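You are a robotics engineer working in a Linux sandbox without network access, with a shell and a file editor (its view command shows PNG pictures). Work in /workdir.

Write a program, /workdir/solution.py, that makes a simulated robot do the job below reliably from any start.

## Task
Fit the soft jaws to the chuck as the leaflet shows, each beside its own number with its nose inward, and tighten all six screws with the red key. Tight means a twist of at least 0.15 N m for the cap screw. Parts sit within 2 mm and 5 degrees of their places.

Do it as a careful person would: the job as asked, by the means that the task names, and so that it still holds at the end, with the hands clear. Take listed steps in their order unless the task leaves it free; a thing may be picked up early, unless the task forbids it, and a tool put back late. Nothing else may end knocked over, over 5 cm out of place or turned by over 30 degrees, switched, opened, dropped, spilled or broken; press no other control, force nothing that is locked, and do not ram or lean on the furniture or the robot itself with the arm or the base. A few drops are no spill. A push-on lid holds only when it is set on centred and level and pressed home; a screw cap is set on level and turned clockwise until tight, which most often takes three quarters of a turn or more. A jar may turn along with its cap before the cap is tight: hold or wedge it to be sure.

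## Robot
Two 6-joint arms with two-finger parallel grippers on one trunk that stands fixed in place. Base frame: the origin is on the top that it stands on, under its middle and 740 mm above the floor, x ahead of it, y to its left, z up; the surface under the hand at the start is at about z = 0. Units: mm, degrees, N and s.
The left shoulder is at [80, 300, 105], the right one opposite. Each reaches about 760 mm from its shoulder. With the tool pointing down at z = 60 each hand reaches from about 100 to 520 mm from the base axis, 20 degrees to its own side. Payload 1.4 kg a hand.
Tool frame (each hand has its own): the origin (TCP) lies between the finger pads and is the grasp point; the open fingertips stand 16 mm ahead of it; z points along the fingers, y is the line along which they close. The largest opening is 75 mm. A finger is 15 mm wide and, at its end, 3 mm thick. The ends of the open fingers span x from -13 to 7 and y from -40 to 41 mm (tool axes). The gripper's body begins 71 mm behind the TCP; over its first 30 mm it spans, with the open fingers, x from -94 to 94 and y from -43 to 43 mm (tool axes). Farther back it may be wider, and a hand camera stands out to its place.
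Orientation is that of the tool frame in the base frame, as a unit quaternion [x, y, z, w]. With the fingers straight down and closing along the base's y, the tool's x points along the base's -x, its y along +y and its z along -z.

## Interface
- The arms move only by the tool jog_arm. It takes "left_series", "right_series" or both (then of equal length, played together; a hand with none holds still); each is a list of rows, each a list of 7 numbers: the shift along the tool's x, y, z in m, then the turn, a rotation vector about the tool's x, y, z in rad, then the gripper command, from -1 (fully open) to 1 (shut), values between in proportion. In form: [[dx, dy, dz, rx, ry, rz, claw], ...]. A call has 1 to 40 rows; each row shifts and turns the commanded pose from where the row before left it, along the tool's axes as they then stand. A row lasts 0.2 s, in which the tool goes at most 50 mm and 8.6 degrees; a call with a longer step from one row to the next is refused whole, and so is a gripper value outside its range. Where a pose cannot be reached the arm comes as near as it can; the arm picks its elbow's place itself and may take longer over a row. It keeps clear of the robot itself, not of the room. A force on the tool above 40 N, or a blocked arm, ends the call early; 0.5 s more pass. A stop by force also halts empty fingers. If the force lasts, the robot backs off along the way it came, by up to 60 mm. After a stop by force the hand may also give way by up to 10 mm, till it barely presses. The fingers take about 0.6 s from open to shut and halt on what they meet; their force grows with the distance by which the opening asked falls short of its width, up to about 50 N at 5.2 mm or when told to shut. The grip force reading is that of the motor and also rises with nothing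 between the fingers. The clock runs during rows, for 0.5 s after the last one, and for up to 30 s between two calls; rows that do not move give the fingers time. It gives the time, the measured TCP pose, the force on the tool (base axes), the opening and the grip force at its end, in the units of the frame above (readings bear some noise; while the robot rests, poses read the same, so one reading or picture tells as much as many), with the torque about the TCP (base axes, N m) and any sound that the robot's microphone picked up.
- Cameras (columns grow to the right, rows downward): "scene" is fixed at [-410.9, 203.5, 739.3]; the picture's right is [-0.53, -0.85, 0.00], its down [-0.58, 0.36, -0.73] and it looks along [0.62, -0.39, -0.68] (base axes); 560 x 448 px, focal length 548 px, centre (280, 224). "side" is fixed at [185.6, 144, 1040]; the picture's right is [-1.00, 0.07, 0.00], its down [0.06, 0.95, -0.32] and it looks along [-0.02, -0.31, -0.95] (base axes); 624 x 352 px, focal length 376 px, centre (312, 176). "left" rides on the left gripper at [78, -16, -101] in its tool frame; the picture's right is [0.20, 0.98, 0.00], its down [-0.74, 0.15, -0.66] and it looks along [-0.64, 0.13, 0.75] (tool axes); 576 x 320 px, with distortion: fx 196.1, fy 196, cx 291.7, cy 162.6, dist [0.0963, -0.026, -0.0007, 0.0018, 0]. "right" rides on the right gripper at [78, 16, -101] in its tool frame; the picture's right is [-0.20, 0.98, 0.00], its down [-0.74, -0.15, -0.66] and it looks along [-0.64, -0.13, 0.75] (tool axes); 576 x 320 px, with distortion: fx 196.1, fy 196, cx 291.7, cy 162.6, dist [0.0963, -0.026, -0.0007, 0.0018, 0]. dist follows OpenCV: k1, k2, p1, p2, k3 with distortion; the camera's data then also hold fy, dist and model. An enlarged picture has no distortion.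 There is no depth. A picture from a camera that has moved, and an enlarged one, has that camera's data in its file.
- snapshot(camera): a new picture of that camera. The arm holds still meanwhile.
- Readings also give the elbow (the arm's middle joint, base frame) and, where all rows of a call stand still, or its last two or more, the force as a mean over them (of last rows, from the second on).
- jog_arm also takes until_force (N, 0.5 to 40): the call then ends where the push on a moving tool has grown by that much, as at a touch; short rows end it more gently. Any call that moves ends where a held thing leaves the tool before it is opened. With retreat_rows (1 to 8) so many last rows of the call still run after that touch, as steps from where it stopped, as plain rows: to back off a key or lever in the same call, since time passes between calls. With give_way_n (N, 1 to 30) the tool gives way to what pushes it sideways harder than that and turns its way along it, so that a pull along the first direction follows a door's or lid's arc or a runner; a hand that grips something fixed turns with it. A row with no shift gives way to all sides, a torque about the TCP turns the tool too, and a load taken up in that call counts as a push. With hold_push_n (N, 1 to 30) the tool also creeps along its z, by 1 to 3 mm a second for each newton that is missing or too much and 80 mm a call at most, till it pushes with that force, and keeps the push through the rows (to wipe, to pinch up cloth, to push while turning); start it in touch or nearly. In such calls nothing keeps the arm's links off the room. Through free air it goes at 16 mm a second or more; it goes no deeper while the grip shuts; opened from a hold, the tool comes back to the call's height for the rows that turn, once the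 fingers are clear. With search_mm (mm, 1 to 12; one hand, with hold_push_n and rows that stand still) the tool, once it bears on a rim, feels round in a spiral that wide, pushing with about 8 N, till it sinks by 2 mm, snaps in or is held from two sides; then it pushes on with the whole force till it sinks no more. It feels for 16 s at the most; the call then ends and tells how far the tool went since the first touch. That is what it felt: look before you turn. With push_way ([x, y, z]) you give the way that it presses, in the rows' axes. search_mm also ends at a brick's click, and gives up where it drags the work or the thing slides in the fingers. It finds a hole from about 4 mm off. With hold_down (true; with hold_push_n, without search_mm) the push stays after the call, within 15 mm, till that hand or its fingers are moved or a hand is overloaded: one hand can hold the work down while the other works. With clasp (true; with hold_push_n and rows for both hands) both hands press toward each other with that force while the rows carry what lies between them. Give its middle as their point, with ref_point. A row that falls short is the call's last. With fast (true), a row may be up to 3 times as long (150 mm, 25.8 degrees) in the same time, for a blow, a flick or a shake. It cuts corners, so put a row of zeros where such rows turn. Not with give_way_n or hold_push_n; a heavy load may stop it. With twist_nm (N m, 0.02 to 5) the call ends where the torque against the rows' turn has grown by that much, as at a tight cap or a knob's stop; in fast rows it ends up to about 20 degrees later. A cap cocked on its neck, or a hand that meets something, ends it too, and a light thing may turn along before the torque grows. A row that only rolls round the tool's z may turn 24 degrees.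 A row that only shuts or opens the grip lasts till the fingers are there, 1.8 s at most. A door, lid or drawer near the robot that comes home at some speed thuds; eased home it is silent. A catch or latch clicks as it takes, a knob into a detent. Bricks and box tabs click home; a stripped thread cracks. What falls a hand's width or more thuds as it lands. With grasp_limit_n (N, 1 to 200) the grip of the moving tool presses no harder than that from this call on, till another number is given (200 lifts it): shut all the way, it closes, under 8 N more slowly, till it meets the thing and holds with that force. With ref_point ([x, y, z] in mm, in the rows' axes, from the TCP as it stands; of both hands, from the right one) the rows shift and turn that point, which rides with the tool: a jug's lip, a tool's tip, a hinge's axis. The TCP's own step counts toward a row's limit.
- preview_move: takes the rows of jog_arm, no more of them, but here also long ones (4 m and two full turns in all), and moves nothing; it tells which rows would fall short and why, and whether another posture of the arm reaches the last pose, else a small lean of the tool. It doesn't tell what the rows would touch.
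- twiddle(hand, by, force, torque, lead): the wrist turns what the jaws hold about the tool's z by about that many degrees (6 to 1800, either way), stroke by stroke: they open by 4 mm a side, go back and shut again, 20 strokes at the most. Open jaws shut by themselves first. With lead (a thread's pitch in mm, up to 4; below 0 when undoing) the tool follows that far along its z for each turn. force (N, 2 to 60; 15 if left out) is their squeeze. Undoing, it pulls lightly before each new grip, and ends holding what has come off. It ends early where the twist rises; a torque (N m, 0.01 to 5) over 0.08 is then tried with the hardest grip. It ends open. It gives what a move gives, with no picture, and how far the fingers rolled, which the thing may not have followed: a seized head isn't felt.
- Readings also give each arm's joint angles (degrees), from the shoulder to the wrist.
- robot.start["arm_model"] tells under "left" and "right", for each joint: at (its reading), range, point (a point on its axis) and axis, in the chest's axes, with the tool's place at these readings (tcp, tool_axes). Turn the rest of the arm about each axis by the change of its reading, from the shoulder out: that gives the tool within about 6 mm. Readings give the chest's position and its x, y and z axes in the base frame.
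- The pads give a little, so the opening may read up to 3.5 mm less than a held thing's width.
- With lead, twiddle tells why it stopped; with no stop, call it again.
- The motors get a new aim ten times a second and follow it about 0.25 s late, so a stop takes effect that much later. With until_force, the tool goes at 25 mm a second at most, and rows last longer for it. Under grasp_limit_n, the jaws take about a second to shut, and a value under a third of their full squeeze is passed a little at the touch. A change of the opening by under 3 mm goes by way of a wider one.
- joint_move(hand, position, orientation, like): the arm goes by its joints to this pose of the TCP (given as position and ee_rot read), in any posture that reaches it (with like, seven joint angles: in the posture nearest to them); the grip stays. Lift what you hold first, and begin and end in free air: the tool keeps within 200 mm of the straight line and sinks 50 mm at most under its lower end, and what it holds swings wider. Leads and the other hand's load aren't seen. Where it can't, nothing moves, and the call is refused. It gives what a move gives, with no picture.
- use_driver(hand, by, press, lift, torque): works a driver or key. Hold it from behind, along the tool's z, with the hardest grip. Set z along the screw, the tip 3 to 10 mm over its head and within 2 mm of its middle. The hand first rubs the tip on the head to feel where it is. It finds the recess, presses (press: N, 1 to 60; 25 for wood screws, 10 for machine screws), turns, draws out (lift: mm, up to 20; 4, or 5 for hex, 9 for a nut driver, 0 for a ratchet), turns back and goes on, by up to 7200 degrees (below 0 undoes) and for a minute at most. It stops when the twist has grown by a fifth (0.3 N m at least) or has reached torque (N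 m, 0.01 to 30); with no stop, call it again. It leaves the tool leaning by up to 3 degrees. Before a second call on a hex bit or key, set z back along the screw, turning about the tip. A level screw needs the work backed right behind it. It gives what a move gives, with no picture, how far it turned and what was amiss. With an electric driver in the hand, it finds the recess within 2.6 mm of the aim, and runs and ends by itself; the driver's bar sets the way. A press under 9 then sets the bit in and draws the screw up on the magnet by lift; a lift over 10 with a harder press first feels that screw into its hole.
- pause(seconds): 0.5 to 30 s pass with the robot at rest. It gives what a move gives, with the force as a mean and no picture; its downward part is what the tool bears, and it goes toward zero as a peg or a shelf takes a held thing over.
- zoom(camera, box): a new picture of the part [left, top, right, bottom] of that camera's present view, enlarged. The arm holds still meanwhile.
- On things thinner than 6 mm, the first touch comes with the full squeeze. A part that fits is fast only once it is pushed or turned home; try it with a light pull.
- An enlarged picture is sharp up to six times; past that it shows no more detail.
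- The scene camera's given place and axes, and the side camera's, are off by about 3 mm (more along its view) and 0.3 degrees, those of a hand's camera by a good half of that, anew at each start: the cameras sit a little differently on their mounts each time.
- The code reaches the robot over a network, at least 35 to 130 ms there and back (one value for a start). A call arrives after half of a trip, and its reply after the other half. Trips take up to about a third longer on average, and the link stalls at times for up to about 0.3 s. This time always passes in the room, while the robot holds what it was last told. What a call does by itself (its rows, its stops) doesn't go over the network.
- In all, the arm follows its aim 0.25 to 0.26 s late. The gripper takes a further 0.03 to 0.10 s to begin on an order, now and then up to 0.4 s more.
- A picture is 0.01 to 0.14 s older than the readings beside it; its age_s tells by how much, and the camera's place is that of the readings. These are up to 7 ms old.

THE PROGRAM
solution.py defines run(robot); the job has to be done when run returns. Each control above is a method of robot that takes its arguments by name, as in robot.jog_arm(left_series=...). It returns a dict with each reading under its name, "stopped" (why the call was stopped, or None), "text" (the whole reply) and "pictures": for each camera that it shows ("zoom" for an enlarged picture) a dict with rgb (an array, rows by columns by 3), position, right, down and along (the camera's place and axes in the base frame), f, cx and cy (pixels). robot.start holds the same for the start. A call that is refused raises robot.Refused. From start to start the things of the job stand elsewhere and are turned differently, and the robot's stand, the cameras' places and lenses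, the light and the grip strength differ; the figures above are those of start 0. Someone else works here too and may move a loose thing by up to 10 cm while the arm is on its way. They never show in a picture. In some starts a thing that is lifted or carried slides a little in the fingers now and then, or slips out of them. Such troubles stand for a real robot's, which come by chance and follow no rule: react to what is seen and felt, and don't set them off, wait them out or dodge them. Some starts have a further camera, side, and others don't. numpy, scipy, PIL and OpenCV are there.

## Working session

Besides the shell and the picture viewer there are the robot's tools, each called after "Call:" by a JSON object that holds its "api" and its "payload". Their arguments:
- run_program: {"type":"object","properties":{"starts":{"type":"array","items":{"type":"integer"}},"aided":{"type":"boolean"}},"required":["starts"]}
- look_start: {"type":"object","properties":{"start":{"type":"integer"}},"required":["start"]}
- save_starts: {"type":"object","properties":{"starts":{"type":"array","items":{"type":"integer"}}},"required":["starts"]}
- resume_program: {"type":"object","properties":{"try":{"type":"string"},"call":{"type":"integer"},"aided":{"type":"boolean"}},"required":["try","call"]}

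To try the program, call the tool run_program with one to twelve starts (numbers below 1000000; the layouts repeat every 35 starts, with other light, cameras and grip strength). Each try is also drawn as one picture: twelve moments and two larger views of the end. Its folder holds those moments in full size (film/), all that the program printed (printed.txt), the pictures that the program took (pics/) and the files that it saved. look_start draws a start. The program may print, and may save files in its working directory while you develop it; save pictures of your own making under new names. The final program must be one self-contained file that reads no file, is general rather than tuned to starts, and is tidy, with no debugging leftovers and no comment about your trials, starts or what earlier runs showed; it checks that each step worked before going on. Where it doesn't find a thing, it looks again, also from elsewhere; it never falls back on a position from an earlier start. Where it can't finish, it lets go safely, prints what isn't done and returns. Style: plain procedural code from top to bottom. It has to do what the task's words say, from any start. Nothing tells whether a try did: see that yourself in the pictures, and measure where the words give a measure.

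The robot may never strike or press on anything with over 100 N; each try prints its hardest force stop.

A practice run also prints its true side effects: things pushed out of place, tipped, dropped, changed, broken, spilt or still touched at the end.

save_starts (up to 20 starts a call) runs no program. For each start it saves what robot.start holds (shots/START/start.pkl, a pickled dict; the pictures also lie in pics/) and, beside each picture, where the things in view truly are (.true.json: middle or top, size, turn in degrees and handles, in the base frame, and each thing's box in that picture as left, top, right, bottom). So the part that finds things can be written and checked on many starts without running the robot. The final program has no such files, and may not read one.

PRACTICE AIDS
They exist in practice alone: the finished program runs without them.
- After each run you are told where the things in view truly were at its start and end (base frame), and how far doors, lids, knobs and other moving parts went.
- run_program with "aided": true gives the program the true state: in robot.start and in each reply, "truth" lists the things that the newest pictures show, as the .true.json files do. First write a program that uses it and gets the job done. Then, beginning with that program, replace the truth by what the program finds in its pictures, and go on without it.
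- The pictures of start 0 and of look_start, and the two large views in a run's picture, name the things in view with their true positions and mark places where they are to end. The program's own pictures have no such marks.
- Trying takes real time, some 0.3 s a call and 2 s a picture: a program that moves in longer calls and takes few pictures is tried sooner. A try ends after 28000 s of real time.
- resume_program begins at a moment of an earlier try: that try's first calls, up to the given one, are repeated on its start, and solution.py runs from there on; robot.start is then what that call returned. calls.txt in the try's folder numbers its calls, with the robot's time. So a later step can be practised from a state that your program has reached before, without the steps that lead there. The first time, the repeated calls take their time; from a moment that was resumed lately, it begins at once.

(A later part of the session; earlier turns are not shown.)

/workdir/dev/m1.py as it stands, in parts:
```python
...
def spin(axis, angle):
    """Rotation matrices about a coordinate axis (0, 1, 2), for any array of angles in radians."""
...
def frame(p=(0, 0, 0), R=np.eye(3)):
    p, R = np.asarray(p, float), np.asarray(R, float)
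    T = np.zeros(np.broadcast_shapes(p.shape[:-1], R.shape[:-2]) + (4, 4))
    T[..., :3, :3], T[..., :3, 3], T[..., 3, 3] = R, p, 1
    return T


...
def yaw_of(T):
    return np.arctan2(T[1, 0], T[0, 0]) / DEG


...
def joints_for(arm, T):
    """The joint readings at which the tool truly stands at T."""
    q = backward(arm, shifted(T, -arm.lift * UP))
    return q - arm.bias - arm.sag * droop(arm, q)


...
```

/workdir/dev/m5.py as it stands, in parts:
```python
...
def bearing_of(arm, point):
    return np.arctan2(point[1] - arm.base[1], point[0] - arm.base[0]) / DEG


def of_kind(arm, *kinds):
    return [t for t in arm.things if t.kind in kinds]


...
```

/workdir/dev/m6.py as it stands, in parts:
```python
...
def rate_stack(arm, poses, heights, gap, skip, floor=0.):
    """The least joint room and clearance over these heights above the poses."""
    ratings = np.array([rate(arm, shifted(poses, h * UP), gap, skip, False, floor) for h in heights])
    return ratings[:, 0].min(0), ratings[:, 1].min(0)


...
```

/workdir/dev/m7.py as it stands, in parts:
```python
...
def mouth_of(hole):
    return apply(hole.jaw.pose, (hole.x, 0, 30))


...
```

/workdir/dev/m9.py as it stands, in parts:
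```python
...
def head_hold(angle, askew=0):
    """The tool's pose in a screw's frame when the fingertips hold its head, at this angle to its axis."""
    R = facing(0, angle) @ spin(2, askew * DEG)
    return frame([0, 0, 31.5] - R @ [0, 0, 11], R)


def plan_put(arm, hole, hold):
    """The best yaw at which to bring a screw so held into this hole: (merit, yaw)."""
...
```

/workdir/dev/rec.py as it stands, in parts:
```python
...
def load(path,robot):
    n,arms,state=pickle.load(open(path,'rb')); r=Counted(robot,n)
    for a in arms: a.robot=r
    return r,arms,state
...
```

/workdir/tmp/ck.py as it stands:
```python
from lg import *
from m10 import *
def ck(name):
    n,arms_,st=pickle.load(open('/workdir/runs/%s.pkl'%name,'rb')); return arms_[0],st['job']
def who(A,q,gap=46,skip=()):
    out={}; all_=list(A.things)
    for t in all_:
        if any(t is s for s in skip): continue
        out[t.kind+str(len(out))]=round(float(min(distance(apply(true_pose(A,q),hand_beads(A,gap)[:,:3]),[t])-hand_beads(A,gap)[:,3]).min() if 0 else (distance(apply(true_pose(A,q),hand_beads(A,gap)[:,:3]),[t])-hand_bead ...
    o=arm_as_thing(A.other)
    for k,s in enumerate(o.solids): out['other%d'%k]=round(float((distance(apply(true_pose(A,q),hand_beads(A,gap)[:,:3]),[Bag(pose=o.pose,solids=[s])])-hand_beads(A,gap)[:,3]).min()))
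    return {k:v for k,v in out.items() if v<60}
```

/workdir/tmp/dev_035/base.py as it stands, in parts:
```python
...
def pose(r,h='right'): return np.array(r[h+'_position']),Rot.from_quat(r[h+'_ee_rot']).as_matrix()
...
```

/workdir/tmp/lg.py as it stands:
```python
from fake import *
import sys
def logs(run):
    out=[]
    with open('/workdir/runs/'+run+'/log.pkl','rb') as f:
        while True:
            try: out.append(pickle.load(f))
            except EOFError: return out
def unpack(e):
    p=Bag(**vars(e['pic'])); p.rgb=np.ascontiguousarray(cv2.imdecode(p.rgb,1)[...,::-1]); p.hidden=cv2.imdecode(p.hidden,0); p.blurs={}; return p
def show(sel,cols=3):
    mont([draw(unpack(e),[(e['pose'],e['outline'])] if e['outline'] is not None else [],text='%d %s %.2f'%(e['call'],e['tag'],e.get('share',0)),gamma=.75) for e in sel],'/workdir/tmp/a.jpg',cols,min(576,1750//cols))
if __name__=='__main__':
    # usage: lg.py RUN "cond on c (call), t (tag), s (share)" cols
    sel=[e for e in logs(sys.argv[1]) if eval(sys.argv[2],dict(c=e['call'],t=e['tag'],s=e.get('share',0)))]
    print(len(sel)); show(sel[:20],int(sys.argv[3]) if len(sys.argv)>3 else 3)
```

View /workdir/start0/pics/000_scene.png

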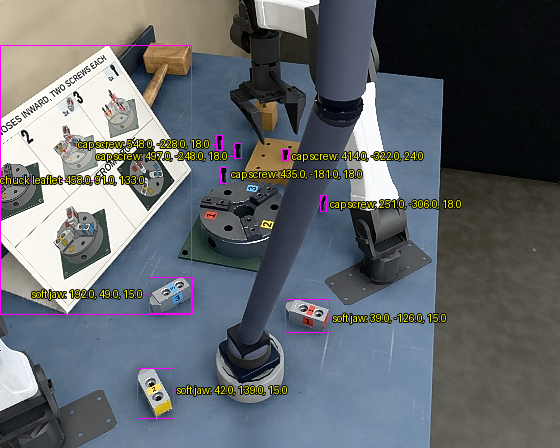

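```bash
cd /workdir; ls runs/041_start56 | head -60; grep -n "== step\|TROUBLE\|lay screw\|^pick" runs/041_start56/dbg.txt | cut -c1-220 | head -70
```

```text
calls.txt
dbg.txt
film
film.png
log.pkl
pics
printed.txt
s0.pkl
s1.pkl
s10.pkl
s11.pkl
s12.pkl
s13.pkl
s14.pkl
s15.pkl
s16.pkl
s17.pkl
s18.pkl
s19.pkl
s2.pkl
s20.pkl
s21.pkl
s22.pkl
s23.pkl
s24.pkl
s25.pkl
s26.pkl
s27.pkl
s28.pkl
s29.pkl
s3.pkl
s30.pkl
s31.pkl
s32.pkl
s33.pkl
s34.pkl
s35.pkl
s36.pkl
s37.pkl
s38.pkl
s39.pkl
s4.pkl
s40.pkl
s41.pkl
s42.pkl
s43.pkl
s44.pkl
s45.pkl
s46.pkl
s47.pkl
s48.pkl
s49.pkl
s5.pkl
s50.pkl
s51.pkl
s52.pkl
s53.pkl
s54.pkl
s55.pkl
s56.pkl
69:== step 0 call 107 at 122 s cpu 16 sim 116
79:== step 1 call 130 at 172 s cpu 16 sim 147
89:== step 2 call 152 at 216 s cpu 16 sim 177
99:== step 3 call 177 at 271 s cpu 17 sim 214
100:pick 1.75 [ 321.28 -568.11    1.11] [-43.9   23.07  93.48  53.58  -6.65 -44.09] angle 10 30
111:== step 4 call 203 at 306 s cpu 18 sim 250
112:pick 1.7 [  49.47 -680.41    1.28] [-88.42  24.89  90.78  62.36  19.88  91.17] angle 20 30
119:TROUBLE the screw slipped from the fingers
120:== step 5 call 218 at 329 s cpu 20 sim 276
125:pick 1.7 [ 365.03 -614.76    1.41] [-47.45  31.3   81.62  51.29 -14.61 -46.33] angle 20 30
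136:== step 6 call 250 at 375 s cpu 22 sim 321
137:pick 1.97 [ 206.8  -526.69    6.45] [-57.56   1.42 118.92  47.82   1.07   9.3 ] angle 10 30
148:== step 7 call 277 at 413 s cpu 25 sim 359
149:pick 1.98 [ 323.76 -492.35    0.61] [-35.91  14.37 105.41  48.88   0.04   1.  ] angle 10 30
160:== step 8 call 306 at 447 s cpu 27 sim 398
161:pick 0.93 [ 163.84 -604.58    2.13] [-55.26  25.29  96.16  64.03  11.49 -57.57] angle 20 30
174:== step 9 call 334 at 486 s cpu 29 sim 437
175:pick 1.53 [ 198.92 -494.84    3.18] [-56.84  -9.92 137.07  42.32  -0.07  57.59] angle -75 30
181:lay screw 5.121949891334637 -165.0 [ 254.44 -153.39   17.82]
182:== step 10 call 352 at 517 s cpu 33 sim 474
183:pick 1.97 [ 274.5  -124.93    5.16] [ 41.88  26.45 102.15  68.05   2.88 -11.26] angle -75 30
191:lay screw 4.926643820616686 -165.0 [ 258.46 -148.45   17.11]
192:== step 11 call 370 at 539 s cpu 35 sim 498
193:pick 1.97 [ 275.66 -126.09    4.9 ] [ 39.98  12.01 116.1   53.68   0.19 -13.32] angle -90 30
200:lay screw 5.047737017000191 165.0 [ 251.13 -145.54   16.7 ]
201:== step 12 call 387 at 563 s cpu 37 sim 523
202:pick 1.97 [ 280.46 -134.5     4.99] [ 35.84  11.85 116.29  53.78  -1.36  12.57] angle -90 30
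209:lay screw 5.184554394532416 165.0 [ 252.38 -144.94   18.06]
210:== step 13 call 404 at 584 s cpu 39 sim 547
211:pick 1.97 [ 280.57 -133.19    4.58] [ 35.9   12.15 116.04  53.82  -1.61  12.25] angle -90 30
218:lay screw 5.179549973867934 165.0 [ 252.87 -144.67   18.01]
219:== step 14 call 421 at 605 s cpu 41 sim 571
220:pick 1.98 [ 279.87 -132.83    5.29] [ 34.42  26.12 102.56  67.77  -4.38  10.34] angle -75 30
227:lay screw 4.935443264874678 165.0 [ 253.57 -144.74   16.76]
228:== step 15 call 438 at 626 s cpu 44 sim 595
229:pick 1.97 [ 279.65 -133.1     4.66] [ 36.11  12.19 115.99  54.03  -1.45  12.49] angle -90 30
236:lay screw 5.153829583220352 -180.0 [ 253.64 -148.16   17.78]
237:== step 16 call 455 at 649 s cpu 46 sim 620
238:pick 2.0 [ 277.5  -129.52    4.55] [ 38.11  11.93 116.27  53.55  -0.62  -0.78] angle -90 30
245:lay screw 5.031718340330677 165.0 [ 251.63 -145.31   16.54]
246:== step 17 call 472 at 670 s cpu 49 sim 644
247:pick 1.97 [ 280.67 -134.47    4.44] [ 35.8   11.97 116.29  53.7   -1.38  12.63] angle -90 30
254:lay screw 5.07907597832817 165.0 [ 251.87 -145.11   17.02]
255:== step 18 call 489 at 689 s cpu 52 sim 669
256:pick 1.97 [ 280.43 -133.1     4.3 ] [ 36.    12.01 116.26  53.58  -1.48  12.69] angle -90 30
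263:lay screw 5.09811040437979 -165.0 [ 256.94 -149.98   17.18]
264:== step 19 call 506 at 709 s cpu 54 sim 694
265:pick 1.97 [ 275.34 -125.39    4.43] [ 40.32  12.13 116.09  53.62   0.48 -13.36] angle -90 30
272:lay screw 5.113546725998651 165.0 [ 252.1  -145.04   17.32]
273:== step 20 call 523 at 731 s cpu 57 sim 719
274:pick 1.98 [ 280.42 -134.19    5.58] [ 34.13  25.92 102.74  67.68  -4.37  10.36] angle -75 30
281:lay screw 4.8994067927648555 165.0 [ 253.38 -144.79   16.47]
282:== step 21 call 540 at 749 s cpu 60 sim 744
283:pick 1.97 [ 281.09 -133.16    4.74] [ 35.96  12.01 116.14  53.64  -1.42  12.29] angle -90 30
290:lay screw 5.1229541882860286 -165.0 [ 256.54 -150.48   17.44]
291:== step 22 call 557 at 770 s cpu 62 sim 769
292:pick 1.97 [ 274.98 -125.16    5.09] [ 40.37  11.86 116.23  53.55   0.44 -13.3 ] angle -90 30
299:lay screw 5.10344294677382 165.0 [ 251.76 -145.28   17.23]
300:== step 23 call 575 at 794 s cpu 65 sim 795
301:pick 1.97 [ 281.54 -133.75    4.52] [ 35.67  12.07 116.13  53.63  -1.61  12.53] angle -90 30
308:lay screw 5.073512265293974 165.0 [ 252.2  -145.01   16.95]
309:== step 24 call 593 at 816 s cpu 68 sim 822
310:pick 1.97 [ 280.71 -133.19    4.18] [ 35.98  12.   116.29  53.5   -1.42  12.68] angle -90 30
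317:lay screw 5.132472208041164 165.0 [ 252.71 -144.73   17.54]
318:== step 25 call 610 at 834 s cpu 70 sim 846
319:pick 1.97 [ 281.5  -133.39    4.74] [ 35.64  12.31 115.82  53.94  -1.77  12.46] angle -90 30
327:lay screw 4.934531671712708 165.0 [ 253.36 -144.72   15.5 ]
328:== step 26 call 628 at 854 s cpu 73 sim 872
329:pick 1.97 [ 280.82 -133.25    5.65] [ 34.39  26.11 102.43  67.82  -4.1   10.68] angle -75 30
336:lay screw 4.909255853826774 165.0 [ 254.03 -144.55   16.71]
```

```bash
cd /workdir/tmp; cat > e1.py <<'E'
from ck import *
A,job=ck('041_start56/s10')
print('chuck',job.chuck.pose[:3,3],yaw_of(job.chuck.pose))
for h in job.holes:
    m=mouth_of(h); print(m,round(np.hypot(*(m[:2]-A.base))),round(bearing_of(A,m)),bool(h.screw),[round(plan_put(A,h,head_hold(a))[0],1) for a in (10,20,0,30,40,50,60,70,80,-15,-30,-40,-50,-60)])
s=[s for s in of_kind(A,'screw') if not s.placed][0]
print(s.pose)
poses=s.pose @ frame(R=spin(2, np.arange(0, 360, 7.5) * DEG))
for a in (10,20,0,30,40,50,60,70,80,-15,-30,-40,-50,-60,-70):
    sp,fr=rate_stack(A,poses@head_hold(a),(0,40),22,[s],-8)
    k=np.argmax(np.minimum(sp,fr)); print(a,round(sp[k],1),round(fr[k],1))
for run in ('041_start43/s19','041_start97/s19'):
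    A,job=ck(run)
    print(run,'chuck',job.chuck.pose[:3,3],yaw_of(job.chuck.pose))
    for h in job.holes:
        m=mouth_of(h); print(m,round(np.hypot(*(m[:2]-A.base))),round(bearing_of(A,m)),bool(h.screw),[round(plan_put(A,h,head_hold(a))[0],1) for a in (10,20,0,30,40,50,60,70,80,-15,-30,-40,-50,-60)])
    for s in [s for s in of_kind(A,'screw') if not s.placed]: print(s.pose,s.sunk)
    for t in A.things: print(t.kind,t.pose[:3,3],round(yaw_of(t.pose)))
E
python e1.py
```

```text
chuck [ 236.63 -351.31   55.5 ] -0.35226281361657824
[ 215.4  -387.55   92.  ] 178 -29 True [np.float64(1.2), np.float64(1.2), np.float64(0.7), np.float64(1.2), np.float64(1.2), np.float64(1.2), np.float64(1.0), np.float64(-9.2), np.float64(-9.2), np.float64(0.5), np.float64(0.5), np.float64(-9.2), np.float64(-9.2), np.float64(-9.2)]
[ 202.27 -409.99   92.  ] 180 -38 True [np.float64(1.2), np.float64(1.2), np.float64(0.7), np.float64(1.3), np.float64(1.2), np.float64(1.1), np.float64(-9.1), np.float64(-9.1), np.float64(-9.1), np.float64(0.5), np.float64(0.6), np.float64(0.4), np.float64(0.2), np.float64(0.0)]
[ 278.63 -351.57   92.  ] 225 -13 True [np.float64(1.4), np.float64(1.4), np.float64(0.9), np.float64(1.4), np.float64(1.3), np.float64(1.3), np.float64(1.3), np.float64(1.3), np.float64(0.3), np.float64(0.9), np.float64(1.1), np.float64(1.0), np.float64(1.0), np.float64(-9.0)]
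[ 304.63 -351.73   92.  ] 250 -12 True [np.float64(1.4), np.float64(1.4), np.float64(0.9), np.float64(1.4), np.float64(1.4), np.float64(1.3), np.float64(1.3), np.float64(1.1), np.float64(-9.0), np.float64(1.0), np.float64(1.1), np.float64(1.0), np.float64(1.0), np.float64(-9.0)]
[ 215.85 -314.81   92.  ] 157 -5 True [np.float64(1.1), np.float64(1.3), np.float64(0.6), np.float64(1.3), np.float64(1.3), np.float64(0.8), np.float64(-9.1), np.float64(-9.1), np.float64(-9.1), np.float64(-9.1), np.float64(-9.1), np.float64(-9.1), np.float64(-9.1), np.float64(-9.1)]
[ 202.99 -292.21   92.  ] 143 3 False [np.float64(1.4), np.float64(1.7), np.float64(1.0), np.float64(1.7), np.float64(1.5), np.float64(-9.1), np.float64(-9.1), np.float64(-9.1), np.float64(-9.1), np.float64(-9.1), np.float64(-9.1), np.float64(-9.1), np.float64(-9.1), np.float64(-9.1)]
[[   0.05   -0.8    -0.6   274.5 ]
 [   0.06    0.6    -0.8  -124.93]
 [   1.      0.      0.07    5.16]
 [   0.      0.      0.      1.  ]]
10 -93.9 -99.0
20 -61.3 -99.0
0 -95.3 -99.0
30 -59.5 -99.0
40 3.2 -68.5
50 1.4 -53.6
60 0.0 -36.5
70 2.8 -27.0
80 2.4 -18.5
-15 -15.2 -99.0
-30 11.4 -11.7
-40 20.5 -1.6
-50 24.5 3.1
-60 28.8 6.1
-70 35.8 8.2
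041_start43/s19 chuck [ 412.61 -216.96   55.5 ] 44.83873136888691
[ 423.36 -257.56   92.  ] 366 7 True [np.float64(1.1), np.float64(1.3), np.float64(0.4), np.float64(1.3), np.float64(1.3), np.float64(1.3), np.float64(1.3), np.float64(1.3), np.float64(1.2), np.float64(1.0), np.float64(1.2), np.float64(-9.1), np.float64(-9.1), np.float64(-9.1)]
[ 430.02 -282.69   92.  ] 370 3 True [np.float64(1.1), np.float64(1.3), np.float64(0.4), np.float64(1.3), np.float64(1.3), np.float64(1.3), np.float64(1.3), np.float64(1.3), np.float64(1.2), np.float64(1.0), np.float64(1.2), np.float64(1.1), np.float64(1.1), np.float64(1.2)]
[ 442.39 -187.34   92.  ] 399 16 True [np.float64(0.9), np.float64(1.4), np.float64(-9.1), np.float64(1.4), np.float64(1.4), np.float64(1.4), np.float64(1.4), np.float64(1.3), np.float64(1.3), np.float64(0.8), np.float64(1.1), np.float64(1.1), np.float64(1.1), np.float64(-9.1)]
[ 460.82 -169.01   92.  ] 422 18 True [np.float64(-9.1), np.float64(1.4), np.float64(-9.1), np.float64(1.4), np.float64(1.4), np.float64(1.4), np.float64(1.4), np.float64(1.2), np.float64(1.0), np.float64(0.7), np.float64(1.0), np.float64(1.1), np.float64(1.1), np.float64(1.1)]
[ 372.07 -205.97   92.  ] 326 17 True [np.float64(1.4), np.float64(1.4), np.float64(0.6), np.float64(1.4), np.float64(1.4), np.float64(1.4), np.float64(1.4), np.float64(1.4), np.float64(1.3), np.float64(1.1), np.float64(1.2), np.float64(1.1), np.float64(1.1), np.float64(1.2)]
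[ 346.97 -199.17   92.  ] 304 19 False [np.float64(1.9), np.float64(1.9), np.float64(1.2), np.float64(1.9), np.float64(1.9), np.float64(1.9), np.float64(1.9), np.float64(1.9), np.float64(1.8), np.float64(1.7), np.float64(1.7), np.float64(1.7), np.float64(1.7), np.float64(1.7)]
[[  -0.79   -0.32   -0.52  641.26]
 [   0.26   -0.95    0.19 -403.03]
 [  -0.56    0.01    0.83    2.27]
 [   0.      0.      0.      1.  ]] 0.0
mast [0. 0. 0.] 0
chuck [ 412.61 -216.96   55.5 ] 45
leaflet [686.82 -41.44   0.  ] -52
wall [ 412.61 -216.96    0.  ] -45
jaw [ 426.69 -270.13   62.  ] 105
key [ 707.68 -438.63   10.  ] -45
holder [ 707.68 -438.63    0.  ] -45
block [ 562.05 -377.1     0.  ] 136
screw [ 430.02 -282.69   63.5 ] 0
screw [ 423.36 -257.56   63.5 ] 0
screw [ 460.82 -169.01   63.5 ] 0
screw [ 372.07 -205.97   63.5 ] 0
screw [ 442.39 -187.34   63.5 ] 0
screw [ 641.26 -403.03    2.27] 162
jaw [ 451.61 -178.18   62.  ] -135
jaw [ 359.52 -202.57   62.  ] -15
041_start97/s19 chuck [ 427.85 -208.62   55.5 ] 45.71516955239511
[ 439.22 -249.05   92.  ] 383 8 True [np.float64(0.7), np.float64(1.3), np.float64(-9.1), np.float64(1.3), np.float64(1.3), np.float64(1.3), np.float64(1.3), np.float64(1.3), np.float64(1.2), np.float64(0.8), np.float64(1.1), np.float64(-9.1), np.float64(-9.1), np.float64(-9.1)]
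[ 446.27 -274.08   92.  ] 387 4 True [np.float64(0.7), np.float64(1.3), np.float64(-9.1), np.float64(1.3), np.float64(1.3), np.float64(1.3), np.float64(1.3), np.float64(1.3), np.float64(1.2), np.float64(0.8), np.float64(1.1), np.float64(1.1), np.float64(1.1), np.float64(1.2)]
[ 387.15 -198.26   92.  ] 343 17 True [np.float64(1.1), np.float64(1.4), np.float64(0.3), np.float64(1.4), np.float64(1.4), np.float64(1.4), np.float64(1.4), np.float64(1.4), np.float64(1.3), np.float64(0.9), np.float64(1.0), np.float64(1.1), np.float64(1.1), np.float64(-9.1)]
[ 361.95 -191.84   92.  ] 321 20 True [np.float64(1.2), np.float64(1.4), np.float64(0.3), np.float64(1.4), np.float64(1.4), np.float64(1.4), np.float64(1.4), np.float64(1.4), np.float64(1.2), np.float64(1.0), np.float64(1.2), np.float64(1.1), np.float64(1.1), np.float64(1.2)]
[ 457.17 -178.55   92.  ] 415 17 True [np.float64(-9.1), np.float64(1.4), np.float64(-9.1), np.float64(1.4), np.float64(1.4), np.float64(1.4), np.float64(1.4), np.float64(1.3), np.float64(1.3), np.float64(0.7), np.float64(0.9), np.float64(1.0), np.float64(1.1), np.float64(-9.1)]
[ 475.33 -159.94   92.  ] 438 19 False [np.float64(-9.1), np.float64(1.9), np.float64(-9.1), np.float64(1.9), np.float64(1.9), np.float64(1.9), np.float64(1.9), np.float64(1.2), np.float64(1.0), np.float64(0.8), np.float64(1.2), np.float64(1.3), np.float64(1.4), np.float64(1.4)]
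[[   0.06   -0.13    0.99  534.65]
 [   0.01    0.99    0.13 -279.4 ]
 [  -1.     -0.      0.06    4.  ]
 [   0.      0.      0.      1.  ]] 0.0
mast [0. 0. 0.] 0
chuck [ 427.85 -208.62   55.5 ] 46
leaflet [634.11 -59.44   0.  ] -46
wall [ 427.85 -208.62    0.  ] -44
jaw [ 442.75 -261.56   62.  ] 106
key [ 724.96 -426.62   10.  ] -44
holder [ 724.96 -426.62    0.  ] -44
block [ 579.02 -367.51    0.  ] 137
screw [ 446.27 -274.08   63.5 ] 0
screw [ 439.22 -249.05   63.5 ] 0
screw [ 361.95 -191.84   63.5 ] 0
screw [ 534.65 -279.4     4.  ] 5
screw [ 387.15 -198.26   63.5 ] 0
jaw [ 374.55 -195.05   62.  ] -14
jaw [ 466.25 -169.25   62.  ] -134
screw [ 457.17 -178.55   63.5 ] 0
```

```bash
cd /workdir; grep -n "== step\|TROUBLE\|lay screw\|^pick\|screw?" runs/041_start43/dbg.txt | cut -c1-200 | tail -45; grep -i -n "screw" runs/041_start43/printed.txt | head; ls shots | wc -l
```

```text
143:screw? [ 577.55 -222.92   16.72] score 0.87 share 0.96 n 54 dark 0.42 tilt 1 sunk 0 [ 578.47 -223.02   17.02]
153:== step 8 call 300 at 459 s cpu 25 sim 393
154:pick 0.75 [ 475.11 -345.55    1.76] [-4.64 42.53 64.72 64.01  5.63  1.34] angle 45 30
155:screw? [ 484.86 -349.4    15.78] score 0.71 share 0.58 n 30 dark 0.43 tilt 0 sunk 0 [ 488.14 -352.33   17.61]
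156:screw? [ 484.86 -349.4    15.78] score 0.84 share 0.93 n 56 dark 0.24 tilt 33 sunk 0 [ 486.27 -351.55   14.56]
157:screw? [ 484.86 -349.4    15.78] score 0.63 share 0.75 n 45 dark 0.43 tilt 85 sunk 0 [ 492.57 -354.35    5.15]
158:pick 0.52 [ 477.2  -348.58   -0.1 ] [-3.7  23.44 97.44 30.88  6.6  -5.94] angle 60 30
159:screw? [ 486.27 -351.55   14.56] score 0.57 share 0.32 n 18 dark 0.08 tilt 0 sunk 0 [ 484.7  -349.26   17.3 ]
160:screw? [ 486.27 -351.55   14.56] score 0.81 share 0.59 n 38 dark 0.59 tilt 37 sunk 0 [ 484.65 -349.44   15.8 ]
161:screw? [ 486.27 -351.55   14.56] score 0.62 share 0.45 n 26 dark 0.91 tilt 82 sunk 0 [ 496.52 -351.58    5.65]
162:screw? [ 486.27 -351.55   14.56] score 0.57 share 0.29 n 16 dark 0.53 tilt 1 sunk 0 [ 487.24 -355.33   17.92]
163:screw? [ 486.27 -351.55   14.56] score 0.86 share 0.87 n 52 dark 0.33 tilt 36 sunk 0 [ 486.08 -351.28   15.25]
164:screw? [ 486.27 -351.55   14.56] score 0.85 share 0.43 n 25 dark 0.28 tilt 85 sunk 0 [ 479.47 -356.59   24.72]
165:pick 0.7 [ 476.36 -348.3     1.01] [-5.2  39.93 69.02 59.9   2.63 -6.52] angle 45 30
166:screw? [ 486.08 -351.28   15.25] score 0.72 share 0.54 n 28 dark 0.39 tilt 1 sunk 0 [ 488.58 -352.36   17.3 ]
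167:screw? [ 486.08 -351.28   15.25] score 0.86 share 0.87 n 52 dark 0.27 tilt 36 sunk 0 [ 485.67 -351.57   15.2 ]
168:screw? [ 486.08 -351.28   15.25] score 0.65 share 0.67 n 40 dark 0.33 tilt 85 sunk 0 [ 491.87 -352.94    5.24]
169:TROUBLE a screw can't be gripped
170:== step 9 call 316 at 490 s cpu 36 sim 425
171:pick 0.57 [ 475.8  -348.35    1.1 ] [-4.08 26.07 92.65 36.24  5.72 -5.98] angle 60 30
172:screw? [ 485.67 -351.57   15.2 ] score 0.58 share 0.32 n 18 dark 0.18 tilt 1 sunk 0 [ 485.51 -348.76   17.41]
173:screw? [ 485.67 -351.57   15.2 ] score 0.82 share 0.71 n 44 dark 0.51 tilt 37 sunk 0 [ 485.2  -349.13   15.42]
174:screw? [ 485.67 -351.57   15.2 ] score 0.66 share 0.47 n 27 dark 0.88 tilt 83 sunk 0 [ 496.6  -351.19    5.35]
179:lay screw 4.326780477032619 -135.0 [ 401.08 -473.09   17.61]
180:== step 10 call 336 at 523 s cpu 41 sim 462
181:pick 1.21 [ 433.19 -461.37    6.26] [-39.13  12.2  122.97  14.65 -38.4  -47.82] angle -40 30
182:screw? [ 416.75 -467.26    7.44] score 0.73 share 0.74 n 34 dark 0.40 tilt 83 sunk 0 [ 413.56 -464.91    5.27]
183:screw? [ 416.75 -467.26    7.44] score 0.50 share 0.76 n 32 dark 0.42 tilt 82 sunk 0 [ 412.7  -465.08    6.15]
193:== step 11 call 363 at 570 s cpu 44 sim 506
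194:TROUBLE a screw is out of reach
195:== step 12 call 364 at 576 s cpu 48 sim 511
196:TROUBLE a screw is out of reach
197:== step 13 call 365 at 581 s cpu 51 sim 514
198:TROUBLE a screw is out of reach
199:== step 14 call 366 at 585 s cpu 54 sim 518
200:TROUBLE a screw is out of reach
201:== step 15 call 367 at 590 s cpu 56 sim 522
202:TROUBLE a screw is out of reach
203:== step 16 call 368 at 594 s cpu 59 sim 525
204:TROUBLE a screw is out of reach
205:== step 17 call 369 at 600 s cpu 62 sim 529
206:TROUBLE a screw is out of reach
207:== step 18 call 370 at 606 s cpu 65 sim 533
208:TROUBLE a screw is out of reach
209:== step 19 call 371 at 610 s cpu 68 sim 536
1:Trying again: a screw can't be gripped
2:Trying again: a screw is out of reach
3:Trying again: a screw is out of reach
4:Trying again: a screw is out of reach
5:Trying again: a screw is out of reach
6:Trying again: a screw is out of reach
7:Trying again: a screw is out of reach
8:Trying again: a screw is out of reach
9:Trying again: a screw is out of reach
10:Not done: 0 jaws aren't fitted, 1 screws aren't in and 6 aren't tight.
35
```

```bash
cd /workdir; grep -n "== step\|TROUBLE\|lay screw\|^pick\|screw?" runs/041_start97/dbg.txt | cut -c1-200 | tail -65
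```

```text
76:screw? [ 530.19 -273.3    20.  ] score 0.62 share 0.90 n 52 dark 0.24 tilt 87 sunk 0 [ 553.93 -274.98    4.65]
77:screw? [ 530.19 -273.3    20.  ] score 0.58 share 0.90 n 52 dark 0.24 tilt 87 sunk 0 [ 553.94 -274.98    4.64]
78:screw? [ 435.46 -463.1    20.  ] score 0.87 share 0.95 n 53 dark 0.29 tilt 0 sunk 0 [ 439.76 -476.85   17.62]
105:== step 0 call 176 at 196 s cpu 32 sim 162
115:== step 1 call 200 at 240 s cpu 33 sim 196
125:== step 2 call 224 at 289 s cpu 33 sim 230
133:== step 3 call 239 at 324 s cpu 33 sim 257
146:== step 4 call 263 at 385 s cpu 34 sim 296
148:screw? [ 423.74 -324.95   20.  ] score 0.58 share 0.29 n 16 dark 1.23 tilt 0 sunk 0 [ 426.47 -332.22   23.43]
149:screw? [ 434.05 -459.02   20.  ] score 0.88 share 0.93 n 54 dark 0.33 tilt 0 sunk 0 [ 438.66 -476.18   17.3 ]
150:screw? [ 435.86 -351.95   20.  ] score 0.87 share 0.96 n 54 dark 0.33 tilt 0 sunk 0 [ 441.4  -363.91   17.84]
152:screw? [422.05 -80.39  20.  ] score 0.59 share 0.37 n 17 dark 1.06 tilt 0 sunk 0 [424.35 -81.45  23.57]
153:screw? [ 480.53 -135.07   20.  ] score 0.58 share 0.54 n 28 dark 0.73 tilt 1 sunk 0 [ 464.34 -127.87   23.24]
155:screw? [ 432.72 -465.34   20.  ] score 0.85 share 0.98 n 55 dark 0.32 tilt 1 sunk 0 [ 438.28 -478.76   18.07]
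156:screw? [ 553.05 -276.04   20.  ] score 0.60 share 0.53 n 20 dark 0.06 tilt 37 sunk 0 [ 539.1  -261.     16.63]
157:screw? [ 553.05 -276.04   20.  ] score 0.59 share 0.36 n 17 dark 0.70 tilt 35 sunk 0 [ 541.76 -263.03   16.66]
159:screw? [ 531.19 -248.67   20.  ] score 0.59 share 0.47 n 21 dark 0.28 tilt 82 sunk 0 [ 545.11 -255.91   11.88]
160:screw? [ 531.19 -248.67   20.  ] score 0.57 share 0.68 n 27 dark 0.06 tilt 85 sunk 0 [ 546.73 -252.81    4.94]
161:pick 1.7 [ 439.12 -476.84   -0.11] [-25.93  25.37  92.24  45.97  -5.77 -25.31] angle 20 30
162:screw? [ 439.13 -476.69   17.39] score 0.83 share 0.95 n 53 dark 0.70 tilt 1 sunk 0 [ 438.49 -478.75   17.32]
172:== step 5 call 316 at 449 s cpu 41 sim 355
173:pick 1.71 [ 441.44 -363.89    0.47] [-10.05  18.36 102.05  41.93  -1.09 -10.04] angle 20 30
174:screw? [ 441.49 -363.93   17.97] score 0.83 share 0.94 n 51 dark 0.71 tilt 1 sunk 0 [ 441.38 -364.83   17.38]
184:== step 6 call 344 at 485 s cpu 42 sim 393
185:pick 1.74 [ 596.22 -348.32    5.7 ] [-5.66 43.08 65.4  43.36 -0.36 -5.54] angle 30 30
186:screw? [ 596.22 -348.31   23.19] score 0.78 share 1.00 n 40 dark 0.45 tilt 0 sunk 14 [ 597.88 -346.46   23.16]
201:== step 7 call 392 at 559 s cpu 44 sim 465
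202:pick 1.6 [ 654.61 -348.82   -0.77] [ -9.48  54.64  49.64  43.41 -21.47 -33.1 ] angle 40 30
203:screw? [ 654.29 -348.65   16.73] score 0.70 share 0.69 n 40 dark 0.73 tilt 0 sunk 0 [ 655.45 -351.03   16.7 ]
204:screw? [ 654.29 -348.65   16.73] score 0.78 share 0.95 n 55 dark 0.77 tilt 1 sunk 0 [ 655.48 -349.97   16.92]
214:== step 8 call 424 at 608 s cpu 46 sim 515
215:pick 0.59 [ 533.76 -241.18    3.27] [11.55 51.55 56.35 66.33 35.58 67.91] angle 65 22
216:screw? [ 546.73 -252.81    4.94] score 0.65 share 0.50 n 29 dark 0.28 tilt 80 sunk 0 [ 552.21 -255.77    6.22]
217:screw? [ 546.73 -252.81    4.94] score 0.64 share 0.70 n 39 dark 0.35 tilt 88 sunk 0 [ 549.92 -254.66    4.76]
218:pick 0.41 [ 537.59 -242.26    4.02] [  8.12  48.15  61.28  64.83  -0.28 -89.32] angle -90 22
219:screw? [ 549.92 -254.66    4.76] score 0.61 share 0.89 n 39 dark 0.87 tilt 83 sunk 0 [ 548.95 -254.65    5.01]
220:screw? [ 549.92 -254.66    4.76] score 0.55 share 0.31 n 16 dark 0.97 tilt 82 sunk 0 [ 550.51 -263.71    5.84]
221:pick 0.25 [ 536.15 -242.91    2.89] [  3.25  49.72  57.27  70.18 -13.8  -99.05] angle -75 30
222:screw? [ 548.95 -254.65    5.01] score 0.72 share 0.73 n 44 dark 0.62 tilt 84 sunk 0 [ 548.9  -254.9     5.06]
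223:screw? [ 548.95 -254.65    5.01] score 0.63 share 0.72 n 43 dark 0.62 tilt 84 sunk 0 [ 548.88 -255.      5.2 ]
224:screw? [ 548.95 -254.65    5.01] score 0.67 share 0.59 n 40 dark 0.13 tilt 81 sunk 0 [ 546.39 -256.29    7.13]
225:screw? [ 548.95 -254.65    5.01] score 0.62 share 0.28 n 17 dark 0.21 tilt 82 sunk 0 [ 548.99 -256.37    5.66]
229:lay screw 5.1403302245712155 165.0 [ 405.27 -457.81   19.41]
230:== step 9 call 449 at 657 s cpu 56 sim 566
231:pick 1.1 [ 431.31 -479.45    5.22] [-19.56   4.15 137.02  -3.61  16.98  13.82] angle -40 30
232:screw? [ 417.92 -468.25    6.43] score 0.76 share 0.80 n 35 dark 0.13 tilt 84 sunk 0 [ 415.06 -467.12    5.04]
242:== step 10 call 476 at 694 s cpu 58 sim 609
243:TROUBLE a screw is out of reach
244:== step 11 call 477 at 698 s cpu 60 sim 612
245:TROUBLE a screw is out of reach
246:== step 12 call 478 at 702 s cpu 62 sim 615
247:TROUBLE a screw is out of reach
248:== step 13 call 479 at 706 s cpu 64 sim 618
249:TROUBLE a screw is out of reach
250:== step 14 call 480 at 709 s cpu 66 sim 621
251:TROUBLE a screw is out of reach
252:== step 15 call 481 at 713 s cpu 68 sim 624
253:TROUBLE a screw is out of reach
254:== step 16 call 482 at 717 s cpu 70 sim 627
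255:TROUBLE a screw is out of reach
256:== step 17 call 483 at 720 s cpu 72 sim 630
257:TROUBLE a screw is out of reach
258:== step 18 call 484 at 724 s cpu 74 sim 632
259:TROUBLE a screw is out of reach
260:== step 19 call 485 at 727 s cpu 76 sim 635
```

```bash
cd /workdir; ls shots/8 shots/8/pics; python - <<'E'
import json,glob,numpy as np
print(open(glob.glob('shots/8/pics/*scene*.true.json')[0]).read()[:900])
for s in range(35):
    seen={}
    for f in glob.glob('shots/%d/pics/*.true.json'%s):
        d=json.load(open(f)); d=d if isinstance(d,list) else d.get('things',d)
        for t in d:
            n=t.get('name') or t.get('what')
            p=t.get('middle') or t.get('top') or t.get('at')
            if 'screw' in n: seen[tuple(np.round(p).astype(int).tolist())]=t
    print(s,len(seen),[p for p in seen if not (17<=p[2]<=18 or 23<=p[2]<=24)])
E
```

```text
shots/8:
pics
start.pkl

shots/8/pics:
000_left.json
000_left.png
000_left.true.json
000_right.json
000_right.png
000_right.true.json
000_scene.json
000_scene.png
000_scene.true.json
000_side.json
000_side.png
000_side.true.json
{"time_s": 0.0, "things": [{"name": "soft jaw", "centre": [243.0, -63.0, 15.0], "size": [69.0, 26.0, 30.0], "yaw": -179.0, "tilt": 0, "foot_top_z": [0.0, 30.0], "box": [213, 315, 245, 359]}, {"name": "soft jaw", "centre": [235.0, 142.0, 15.0], "size": [69.0, 26.0, 30.0], "yaw": -88.0, "tilt": 0, "foot_top_z": [0.0, 30.0], "box": [72, 370, 127, 413]}, {"name": "soft jaw", "centre": [328.0, -6.0, 15.0], "size": [69.0, 26.0, 30.0], "yaw": -5.0, "tilt": 0, "foot_top_z": [0.0, 30.0], "box": [158, 289, 186, 333]}, {"name": "cap screw", "centre": [494.0, -349.0, 16.0], "size": [13.0, 13.0, 35.0], "yaw": -41.0, "tilt": 35, "foot_top_z": [-3.0, 35.0], "box": [299, 186, 306, 204]}, {"name":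 "cap screw", "centre": [455.0, -414.0, 18.0], "size": [13.0, 13.0, 35.0], "yaw": -165.0, "tilt": 0, "foot_top_z": [0.0, 35.0], "box": [338, 186, 345, 203]}, {"name": "cap screw", "centre": [485.0, -517.0, 18.0]AttributeError: 'NoneType' object has no attribute 'rint'

The above exception was the direct cause of the following exception:

Traceback (most recent call last):
  File "<stdin>", line 10, in <module>
TypeError: loop of ufunc does not support argument 0 of type NoneType which has no callable rint method
```

```bash
cd /workdir; cat tmp/fake.py | head -60; ls runs/041_start43/film
```

```text
import sys,pickle; sys.path.insert(0,'/workdir/dev')
from dbg import *
from m5 import *
def arms(s=0):
    r=Bag(start=pickle.load(open(f'/workdir/shots/{s}/start.pkl','rb')))
    A=make_arm(r,'right'); L=make_arm(r,'left'); A.other,L.other=L,A; A.things=L.things=[make_mast()]
    L.q=joints_for(L,frame(np.r_[L.base,0]+polar(170,60,185),facing(60,10)))
    return A,L
00_0s.png
01_23s.png
02_56s.png
03_83s.png
04_108s.png
05_138s.png
06_174s.png
07_220s.png
08_279s.png
09_364s.png
10_456s.png
11_536s.png
```

```bash
cd /workdir; python - <<'E'
import json,glob,numpy as np
for s in range(35):
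    seen={};oth={}
    for f in glob.glob('shots/%d/pics/*.true.json'%s):
        for t in json.load(open(f))['things']:
            p=t.get('centre')
            if p is None: continue
            if 'screw' in t['name']: seen[tuple(int(x) for x in p)]=t
            else: oth[t['name']]=t
    print(s,len(seen),[(p,t['tilt']) for p,t in seen.items() if t['tilt']>3],[(n[:5],t['centre'][:2],t['yaw']) for n,t in oth.items() if n[:5] in('chuck','lathe') and 'leaf' not in n], 'far',max([round(np.hypot(p[0]-60,p[1]+300)) for p in seen]))
print(oth.keys())
E
```

```text
0 6 [] [] far 493
1 6 [((439, -322, 16), 35)] [] far 592
2 6 [] [] far 580
3 6 [((620, -341, 16), 34)] [] far 613
4 6 [] [] far 579
5 6 [] [] far 548
6 6 [] [] far 533
7 6 [] [] far 600
8 6 [((494, -349, 16), 35)] [] far 569
9 6 [] [] far 515
10 6 [] [] far 530
11 6 [] [] far 385
12 6 [] [] far 514
13 6 [] [] far 547
14 6 [] [] far 515
15 6 [] [] far 537
16 6 [] [] far 485
17 6 [] [] far 555
18 6 [] [] far 524
19 6 [] [] far 489
20 6 [] [] far 547
21 6 [((182, -602, 16), 35)] [] far 443
22 6 [] [] far 549
23 6 [] [] far 528
24 6 [] [] far 560
25 6 [] [] far 493
26 6 [] [] far 510
27 6 [((547, -284, 5), 83), ((541, -262, 5), 83)] [] far 591
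28 6 [] [] far 547
29 6 [] [] far 562
30 6 [] [] far 492
31 6 [] [] far 544
32 6 [] [] far 530
33 6 [] [] far 509
34 6 [] [] far 589
dict_keys(['soft jaw', 'g clamp', 'chuck leaflet'])
```

```bash
cd /workdir; python - <<'E'
import json,glob,numpy as np
for s in (8,27,21,1,3):
    seen={}
    for f in glob.glob('shots/%d/pics/*.true.json'%s):
        for t in json.load(open(f))['things']:
            if 'screw' in t['name']: seen[tuple(int(x) for x in t['centre'])]=t
    print(s,list(seen))
E
grep -n "screw? \[ 6" runs/041_start43/dbg.txt | cut -c1-200; cd tmp; python lg.py 041_start43 "t=='screw' and c<180" 4 ; python - <<'E'
from lg import *
for e in logs('041_start43'):
    if e['tag']=='screw' and e['pose'][0,3]>600: print(e['call'],e['share'],e['pose'][:3,3])
E
```

```text
8 [(494, -349, 16), (455, -414, 18), (485, -517, 18), (586, -221, 18), (590, -357, 24), (622, -389, 24)]
27 [(434, -373, 18), (547, -284, 5), (430, -486, 18), (541, -262, 5), (590, -357, 24), (648, -359, 18)]
21 [(215, -525, 24), (182, -602, 16), (60, -677, 18), (332, -490, 18), (330, -566, 18), (374, -613, 18)]
1 [(439, -322, 16), (370, -396, 18), (433, -461, 18), (426, -242, 18), (520, -286, 24), (646, -213, 18)]
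3 [(314, -362, 18), (484, -494, 18), (535, -515, 18), (544, -267, 18), (620, -341, 16), (648, -475, 18)]
37:screw? [ 600.9  -365.82   20.  ] score 0.85 share 0.89 n 39 dark 0.26 tilt 0 sunk 14 [ 581.72 -361.04   22.92]
38:screw? [ 635.28 -400.84   20.  ] score 0.65 share 0.60 n 35 dark 0.85 tilt 0 sunk 0 [ 620.72 -395.7    17.99]
39:screw? [ 635.28 -400.84   20.  ] score 0.72 share 0.70 n 32 dark 0.21 tilt 34 sunk 0 [ 632.07 -399.71   16.79]
40:screw? [ 635.28 -400.84   20.  ] score 0.67 share 0.66 n 37 dark 0.31 tilt 84 sunk 0 [ 614.69 -393.56   25.01]
12
69 0.603448275862069 [ 620.76 -395.79    0.49]
69 0.6956521739130435 [ 641.26 -403.03    2.27]
```

View /workdir/tmp/a.jpg

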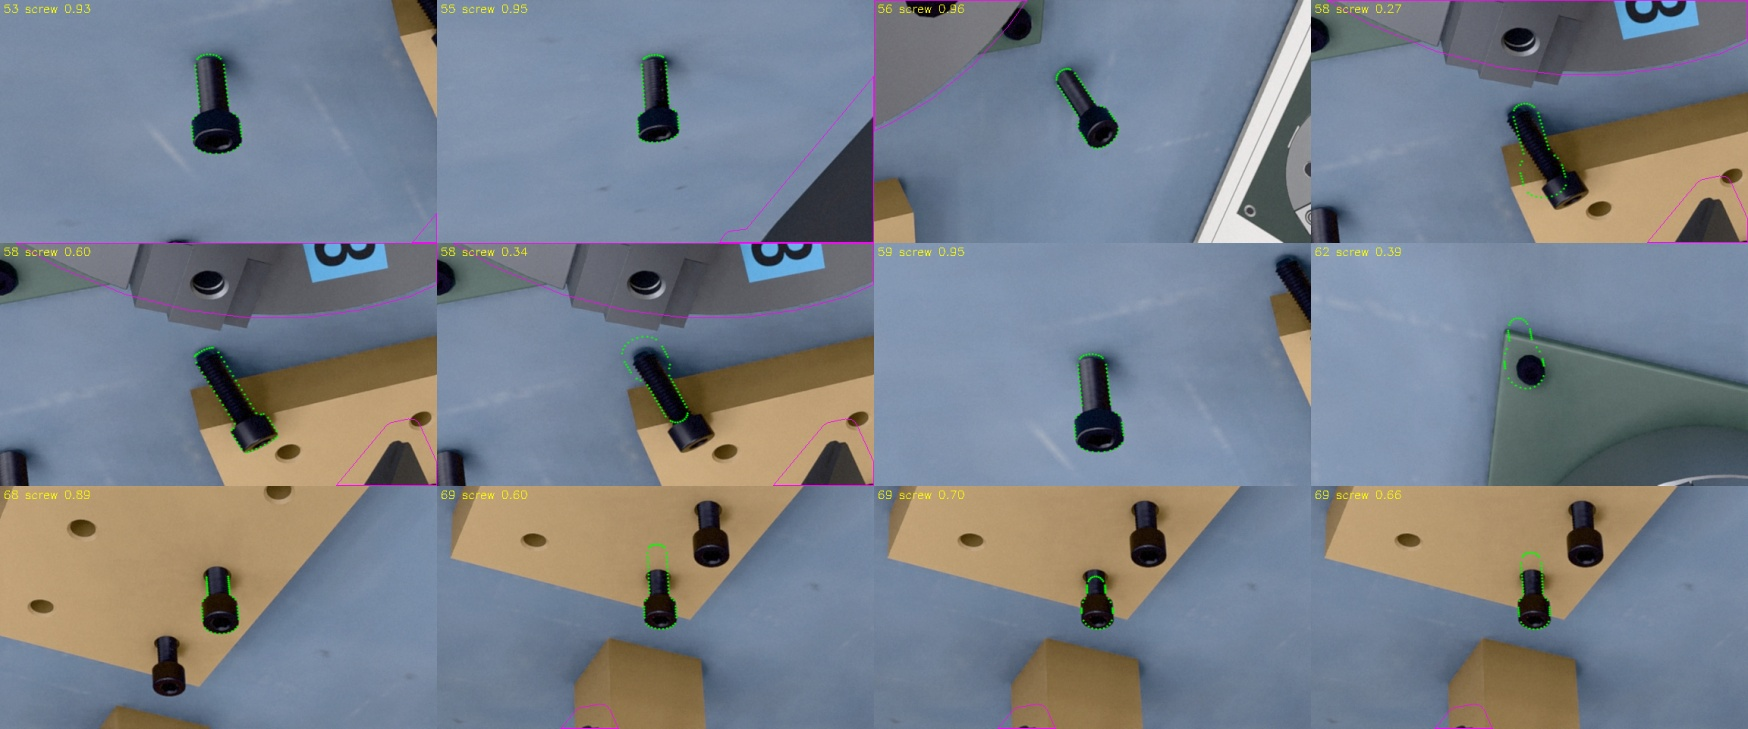

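```bash
cd /workdir/tmp; python lg.py 041_start97 "t=='screw' and (424<c<440 or 120<c<176) and s>.66" 4; cat > e1.py <<'E'
from ck import *
A,job=ck('041_start97/s19')
s=[s for s in of_kind(A,'screw') if not s.placed][0]
poses=s.pose @ frame(R=spin(2, np.arange(0, 360, 7.5) * DEG))
res=[]
for a in (90, 100, 75, 115, 60, 45, 130, 25, 5, -90, -105, -75, -120, -55, -30):
  for sk in (0,20,-20,38,-38,55,-55):
    T=poses@head_hold(a,sk)
    sp,fr=rate_stack(A,T,(0,40),22,[s],-8)
    m=np.minimum(sp,fr)-20*np.abs(T[:,2,1])
    k=np.argmax(m); res.append((round(m[k],1),a,sk,round(sp[k],1),round(fr[k],1),round(T[k,2,1],2),T[k]))
for r in sorted(res,key=lambda r:-r[0])[:10]:
    q=joints_for(A,r[-1]); print(r[:-1],q/DEG,who(A,q,22,[s]))
E
python e1.py
```

```text
13
(np.float64(0.5), 100, -55, np.float64(15.9), np.float64(2.7), np.float64(-0.11)) [  4.12  49.67  57.84  61.37  -5.65 -57.6 ] {'chuck1': 22, 'leaflet2': 40, 'jaw4': 47, 'block7': 3, 'screw8': 57}
(np.float64(-2.4), 100, -38, np.float64(12.1), np.float64(-1.6), np.float64(-0.04)) [  3.14  52.92  51.69  64.4   -5.87 -41.57] {'chuck1': 26, 'leaflet2': 42, 'jaw4': 33, 'block7': -2, 'screw8': 39}
(np.float64(-5.2), 115, -55, np.float64(45.0), np.float64(-2.3), np.float64(-0.14)) [ -1.93  36.31  85.23  33.57 -22.33 -54.67] {'chuck1': 17, 'jaw4': 36, 'block7': -2, 'screw8': 49}
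(np.float64(-6.2), 115, -38, np.float64(42.8), np.float64(-5.6), np.float64(0.03)) [ -2.96  38.56  81.23  35.75 -22.79 -38.69] {'chuck1': 20, 'jaw4': 38, 'block7': -6, 'screw8': 46}
(np.float64(-6.7), 100, -20, np.float64(8.1), np.float64(-5.9), np.float64(0.04)) [  1.83  55.83  46.3   67.07  -6.16 -24.85] {'chuck1': 19, 'leaflet2': 40, 'jaw4': 6, 'block7': -6, 'screw8': 13, 'screw9': 39}
(np.float64(-8.0), -90, -55, np.float64(0.9), np.float64(-7.1), np.float64(0.05)) [ -1.83  49.44  59.23  69.98   2.   115.12] {'chuck1': 27, 'leaflet2': 32, 'jaw4': 40, 'block7': -7, 'screw8': 54}
(np.float64(-8.4), 100, 38, np.float64(13.7), np.float64(-7.7), np.float64(0.04)) [ 2.4  52.59 52.37 62.87  8.75 31.11] {'chuck1': 14, 'jaw4': 11, 'block7': -8, 'screw8': 42, 'screw9': 25, 'screw11': 59, 'jaw12': 36, 'jaw13': -3, 'screw14': 4}
(np.float64(-9.0), 115, -20, np.float64(43.3), np.float64(-8.2), np.float64(-0.04)) [  1.31  37.98  80.86  35.18  -7.2  -22.95] {'chuck1': -3, 'leaflet2': 59, 'jaw4': -1, 'block7': -8, 'screw8': 10, 'screw9': 35}
(np.float64(-10.1), 130, -55, np.float64(51.3), np.float64(-6.0), np.float64(-0.21)) [ -4.59  28.73 106.79   3.1  -28.69 -44.83] {'chuck1': 9, 'jaw4': 19, 'block7': -6, 'screw8': 27, 'screw9': 47}
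(np.float64(-10.3), 100, 55, np.float64(18.2), np.float64(-9.6), np.float64(0.03)) [ 4.03 49.09 58.98 59.24 16.53 48.27] {'chuck1': 3, 'jaw4': 43, 'block7': -8, 'screw9': 58, 'jaw12': 56, 'jaw13': -10, 'screw14': 7}
```

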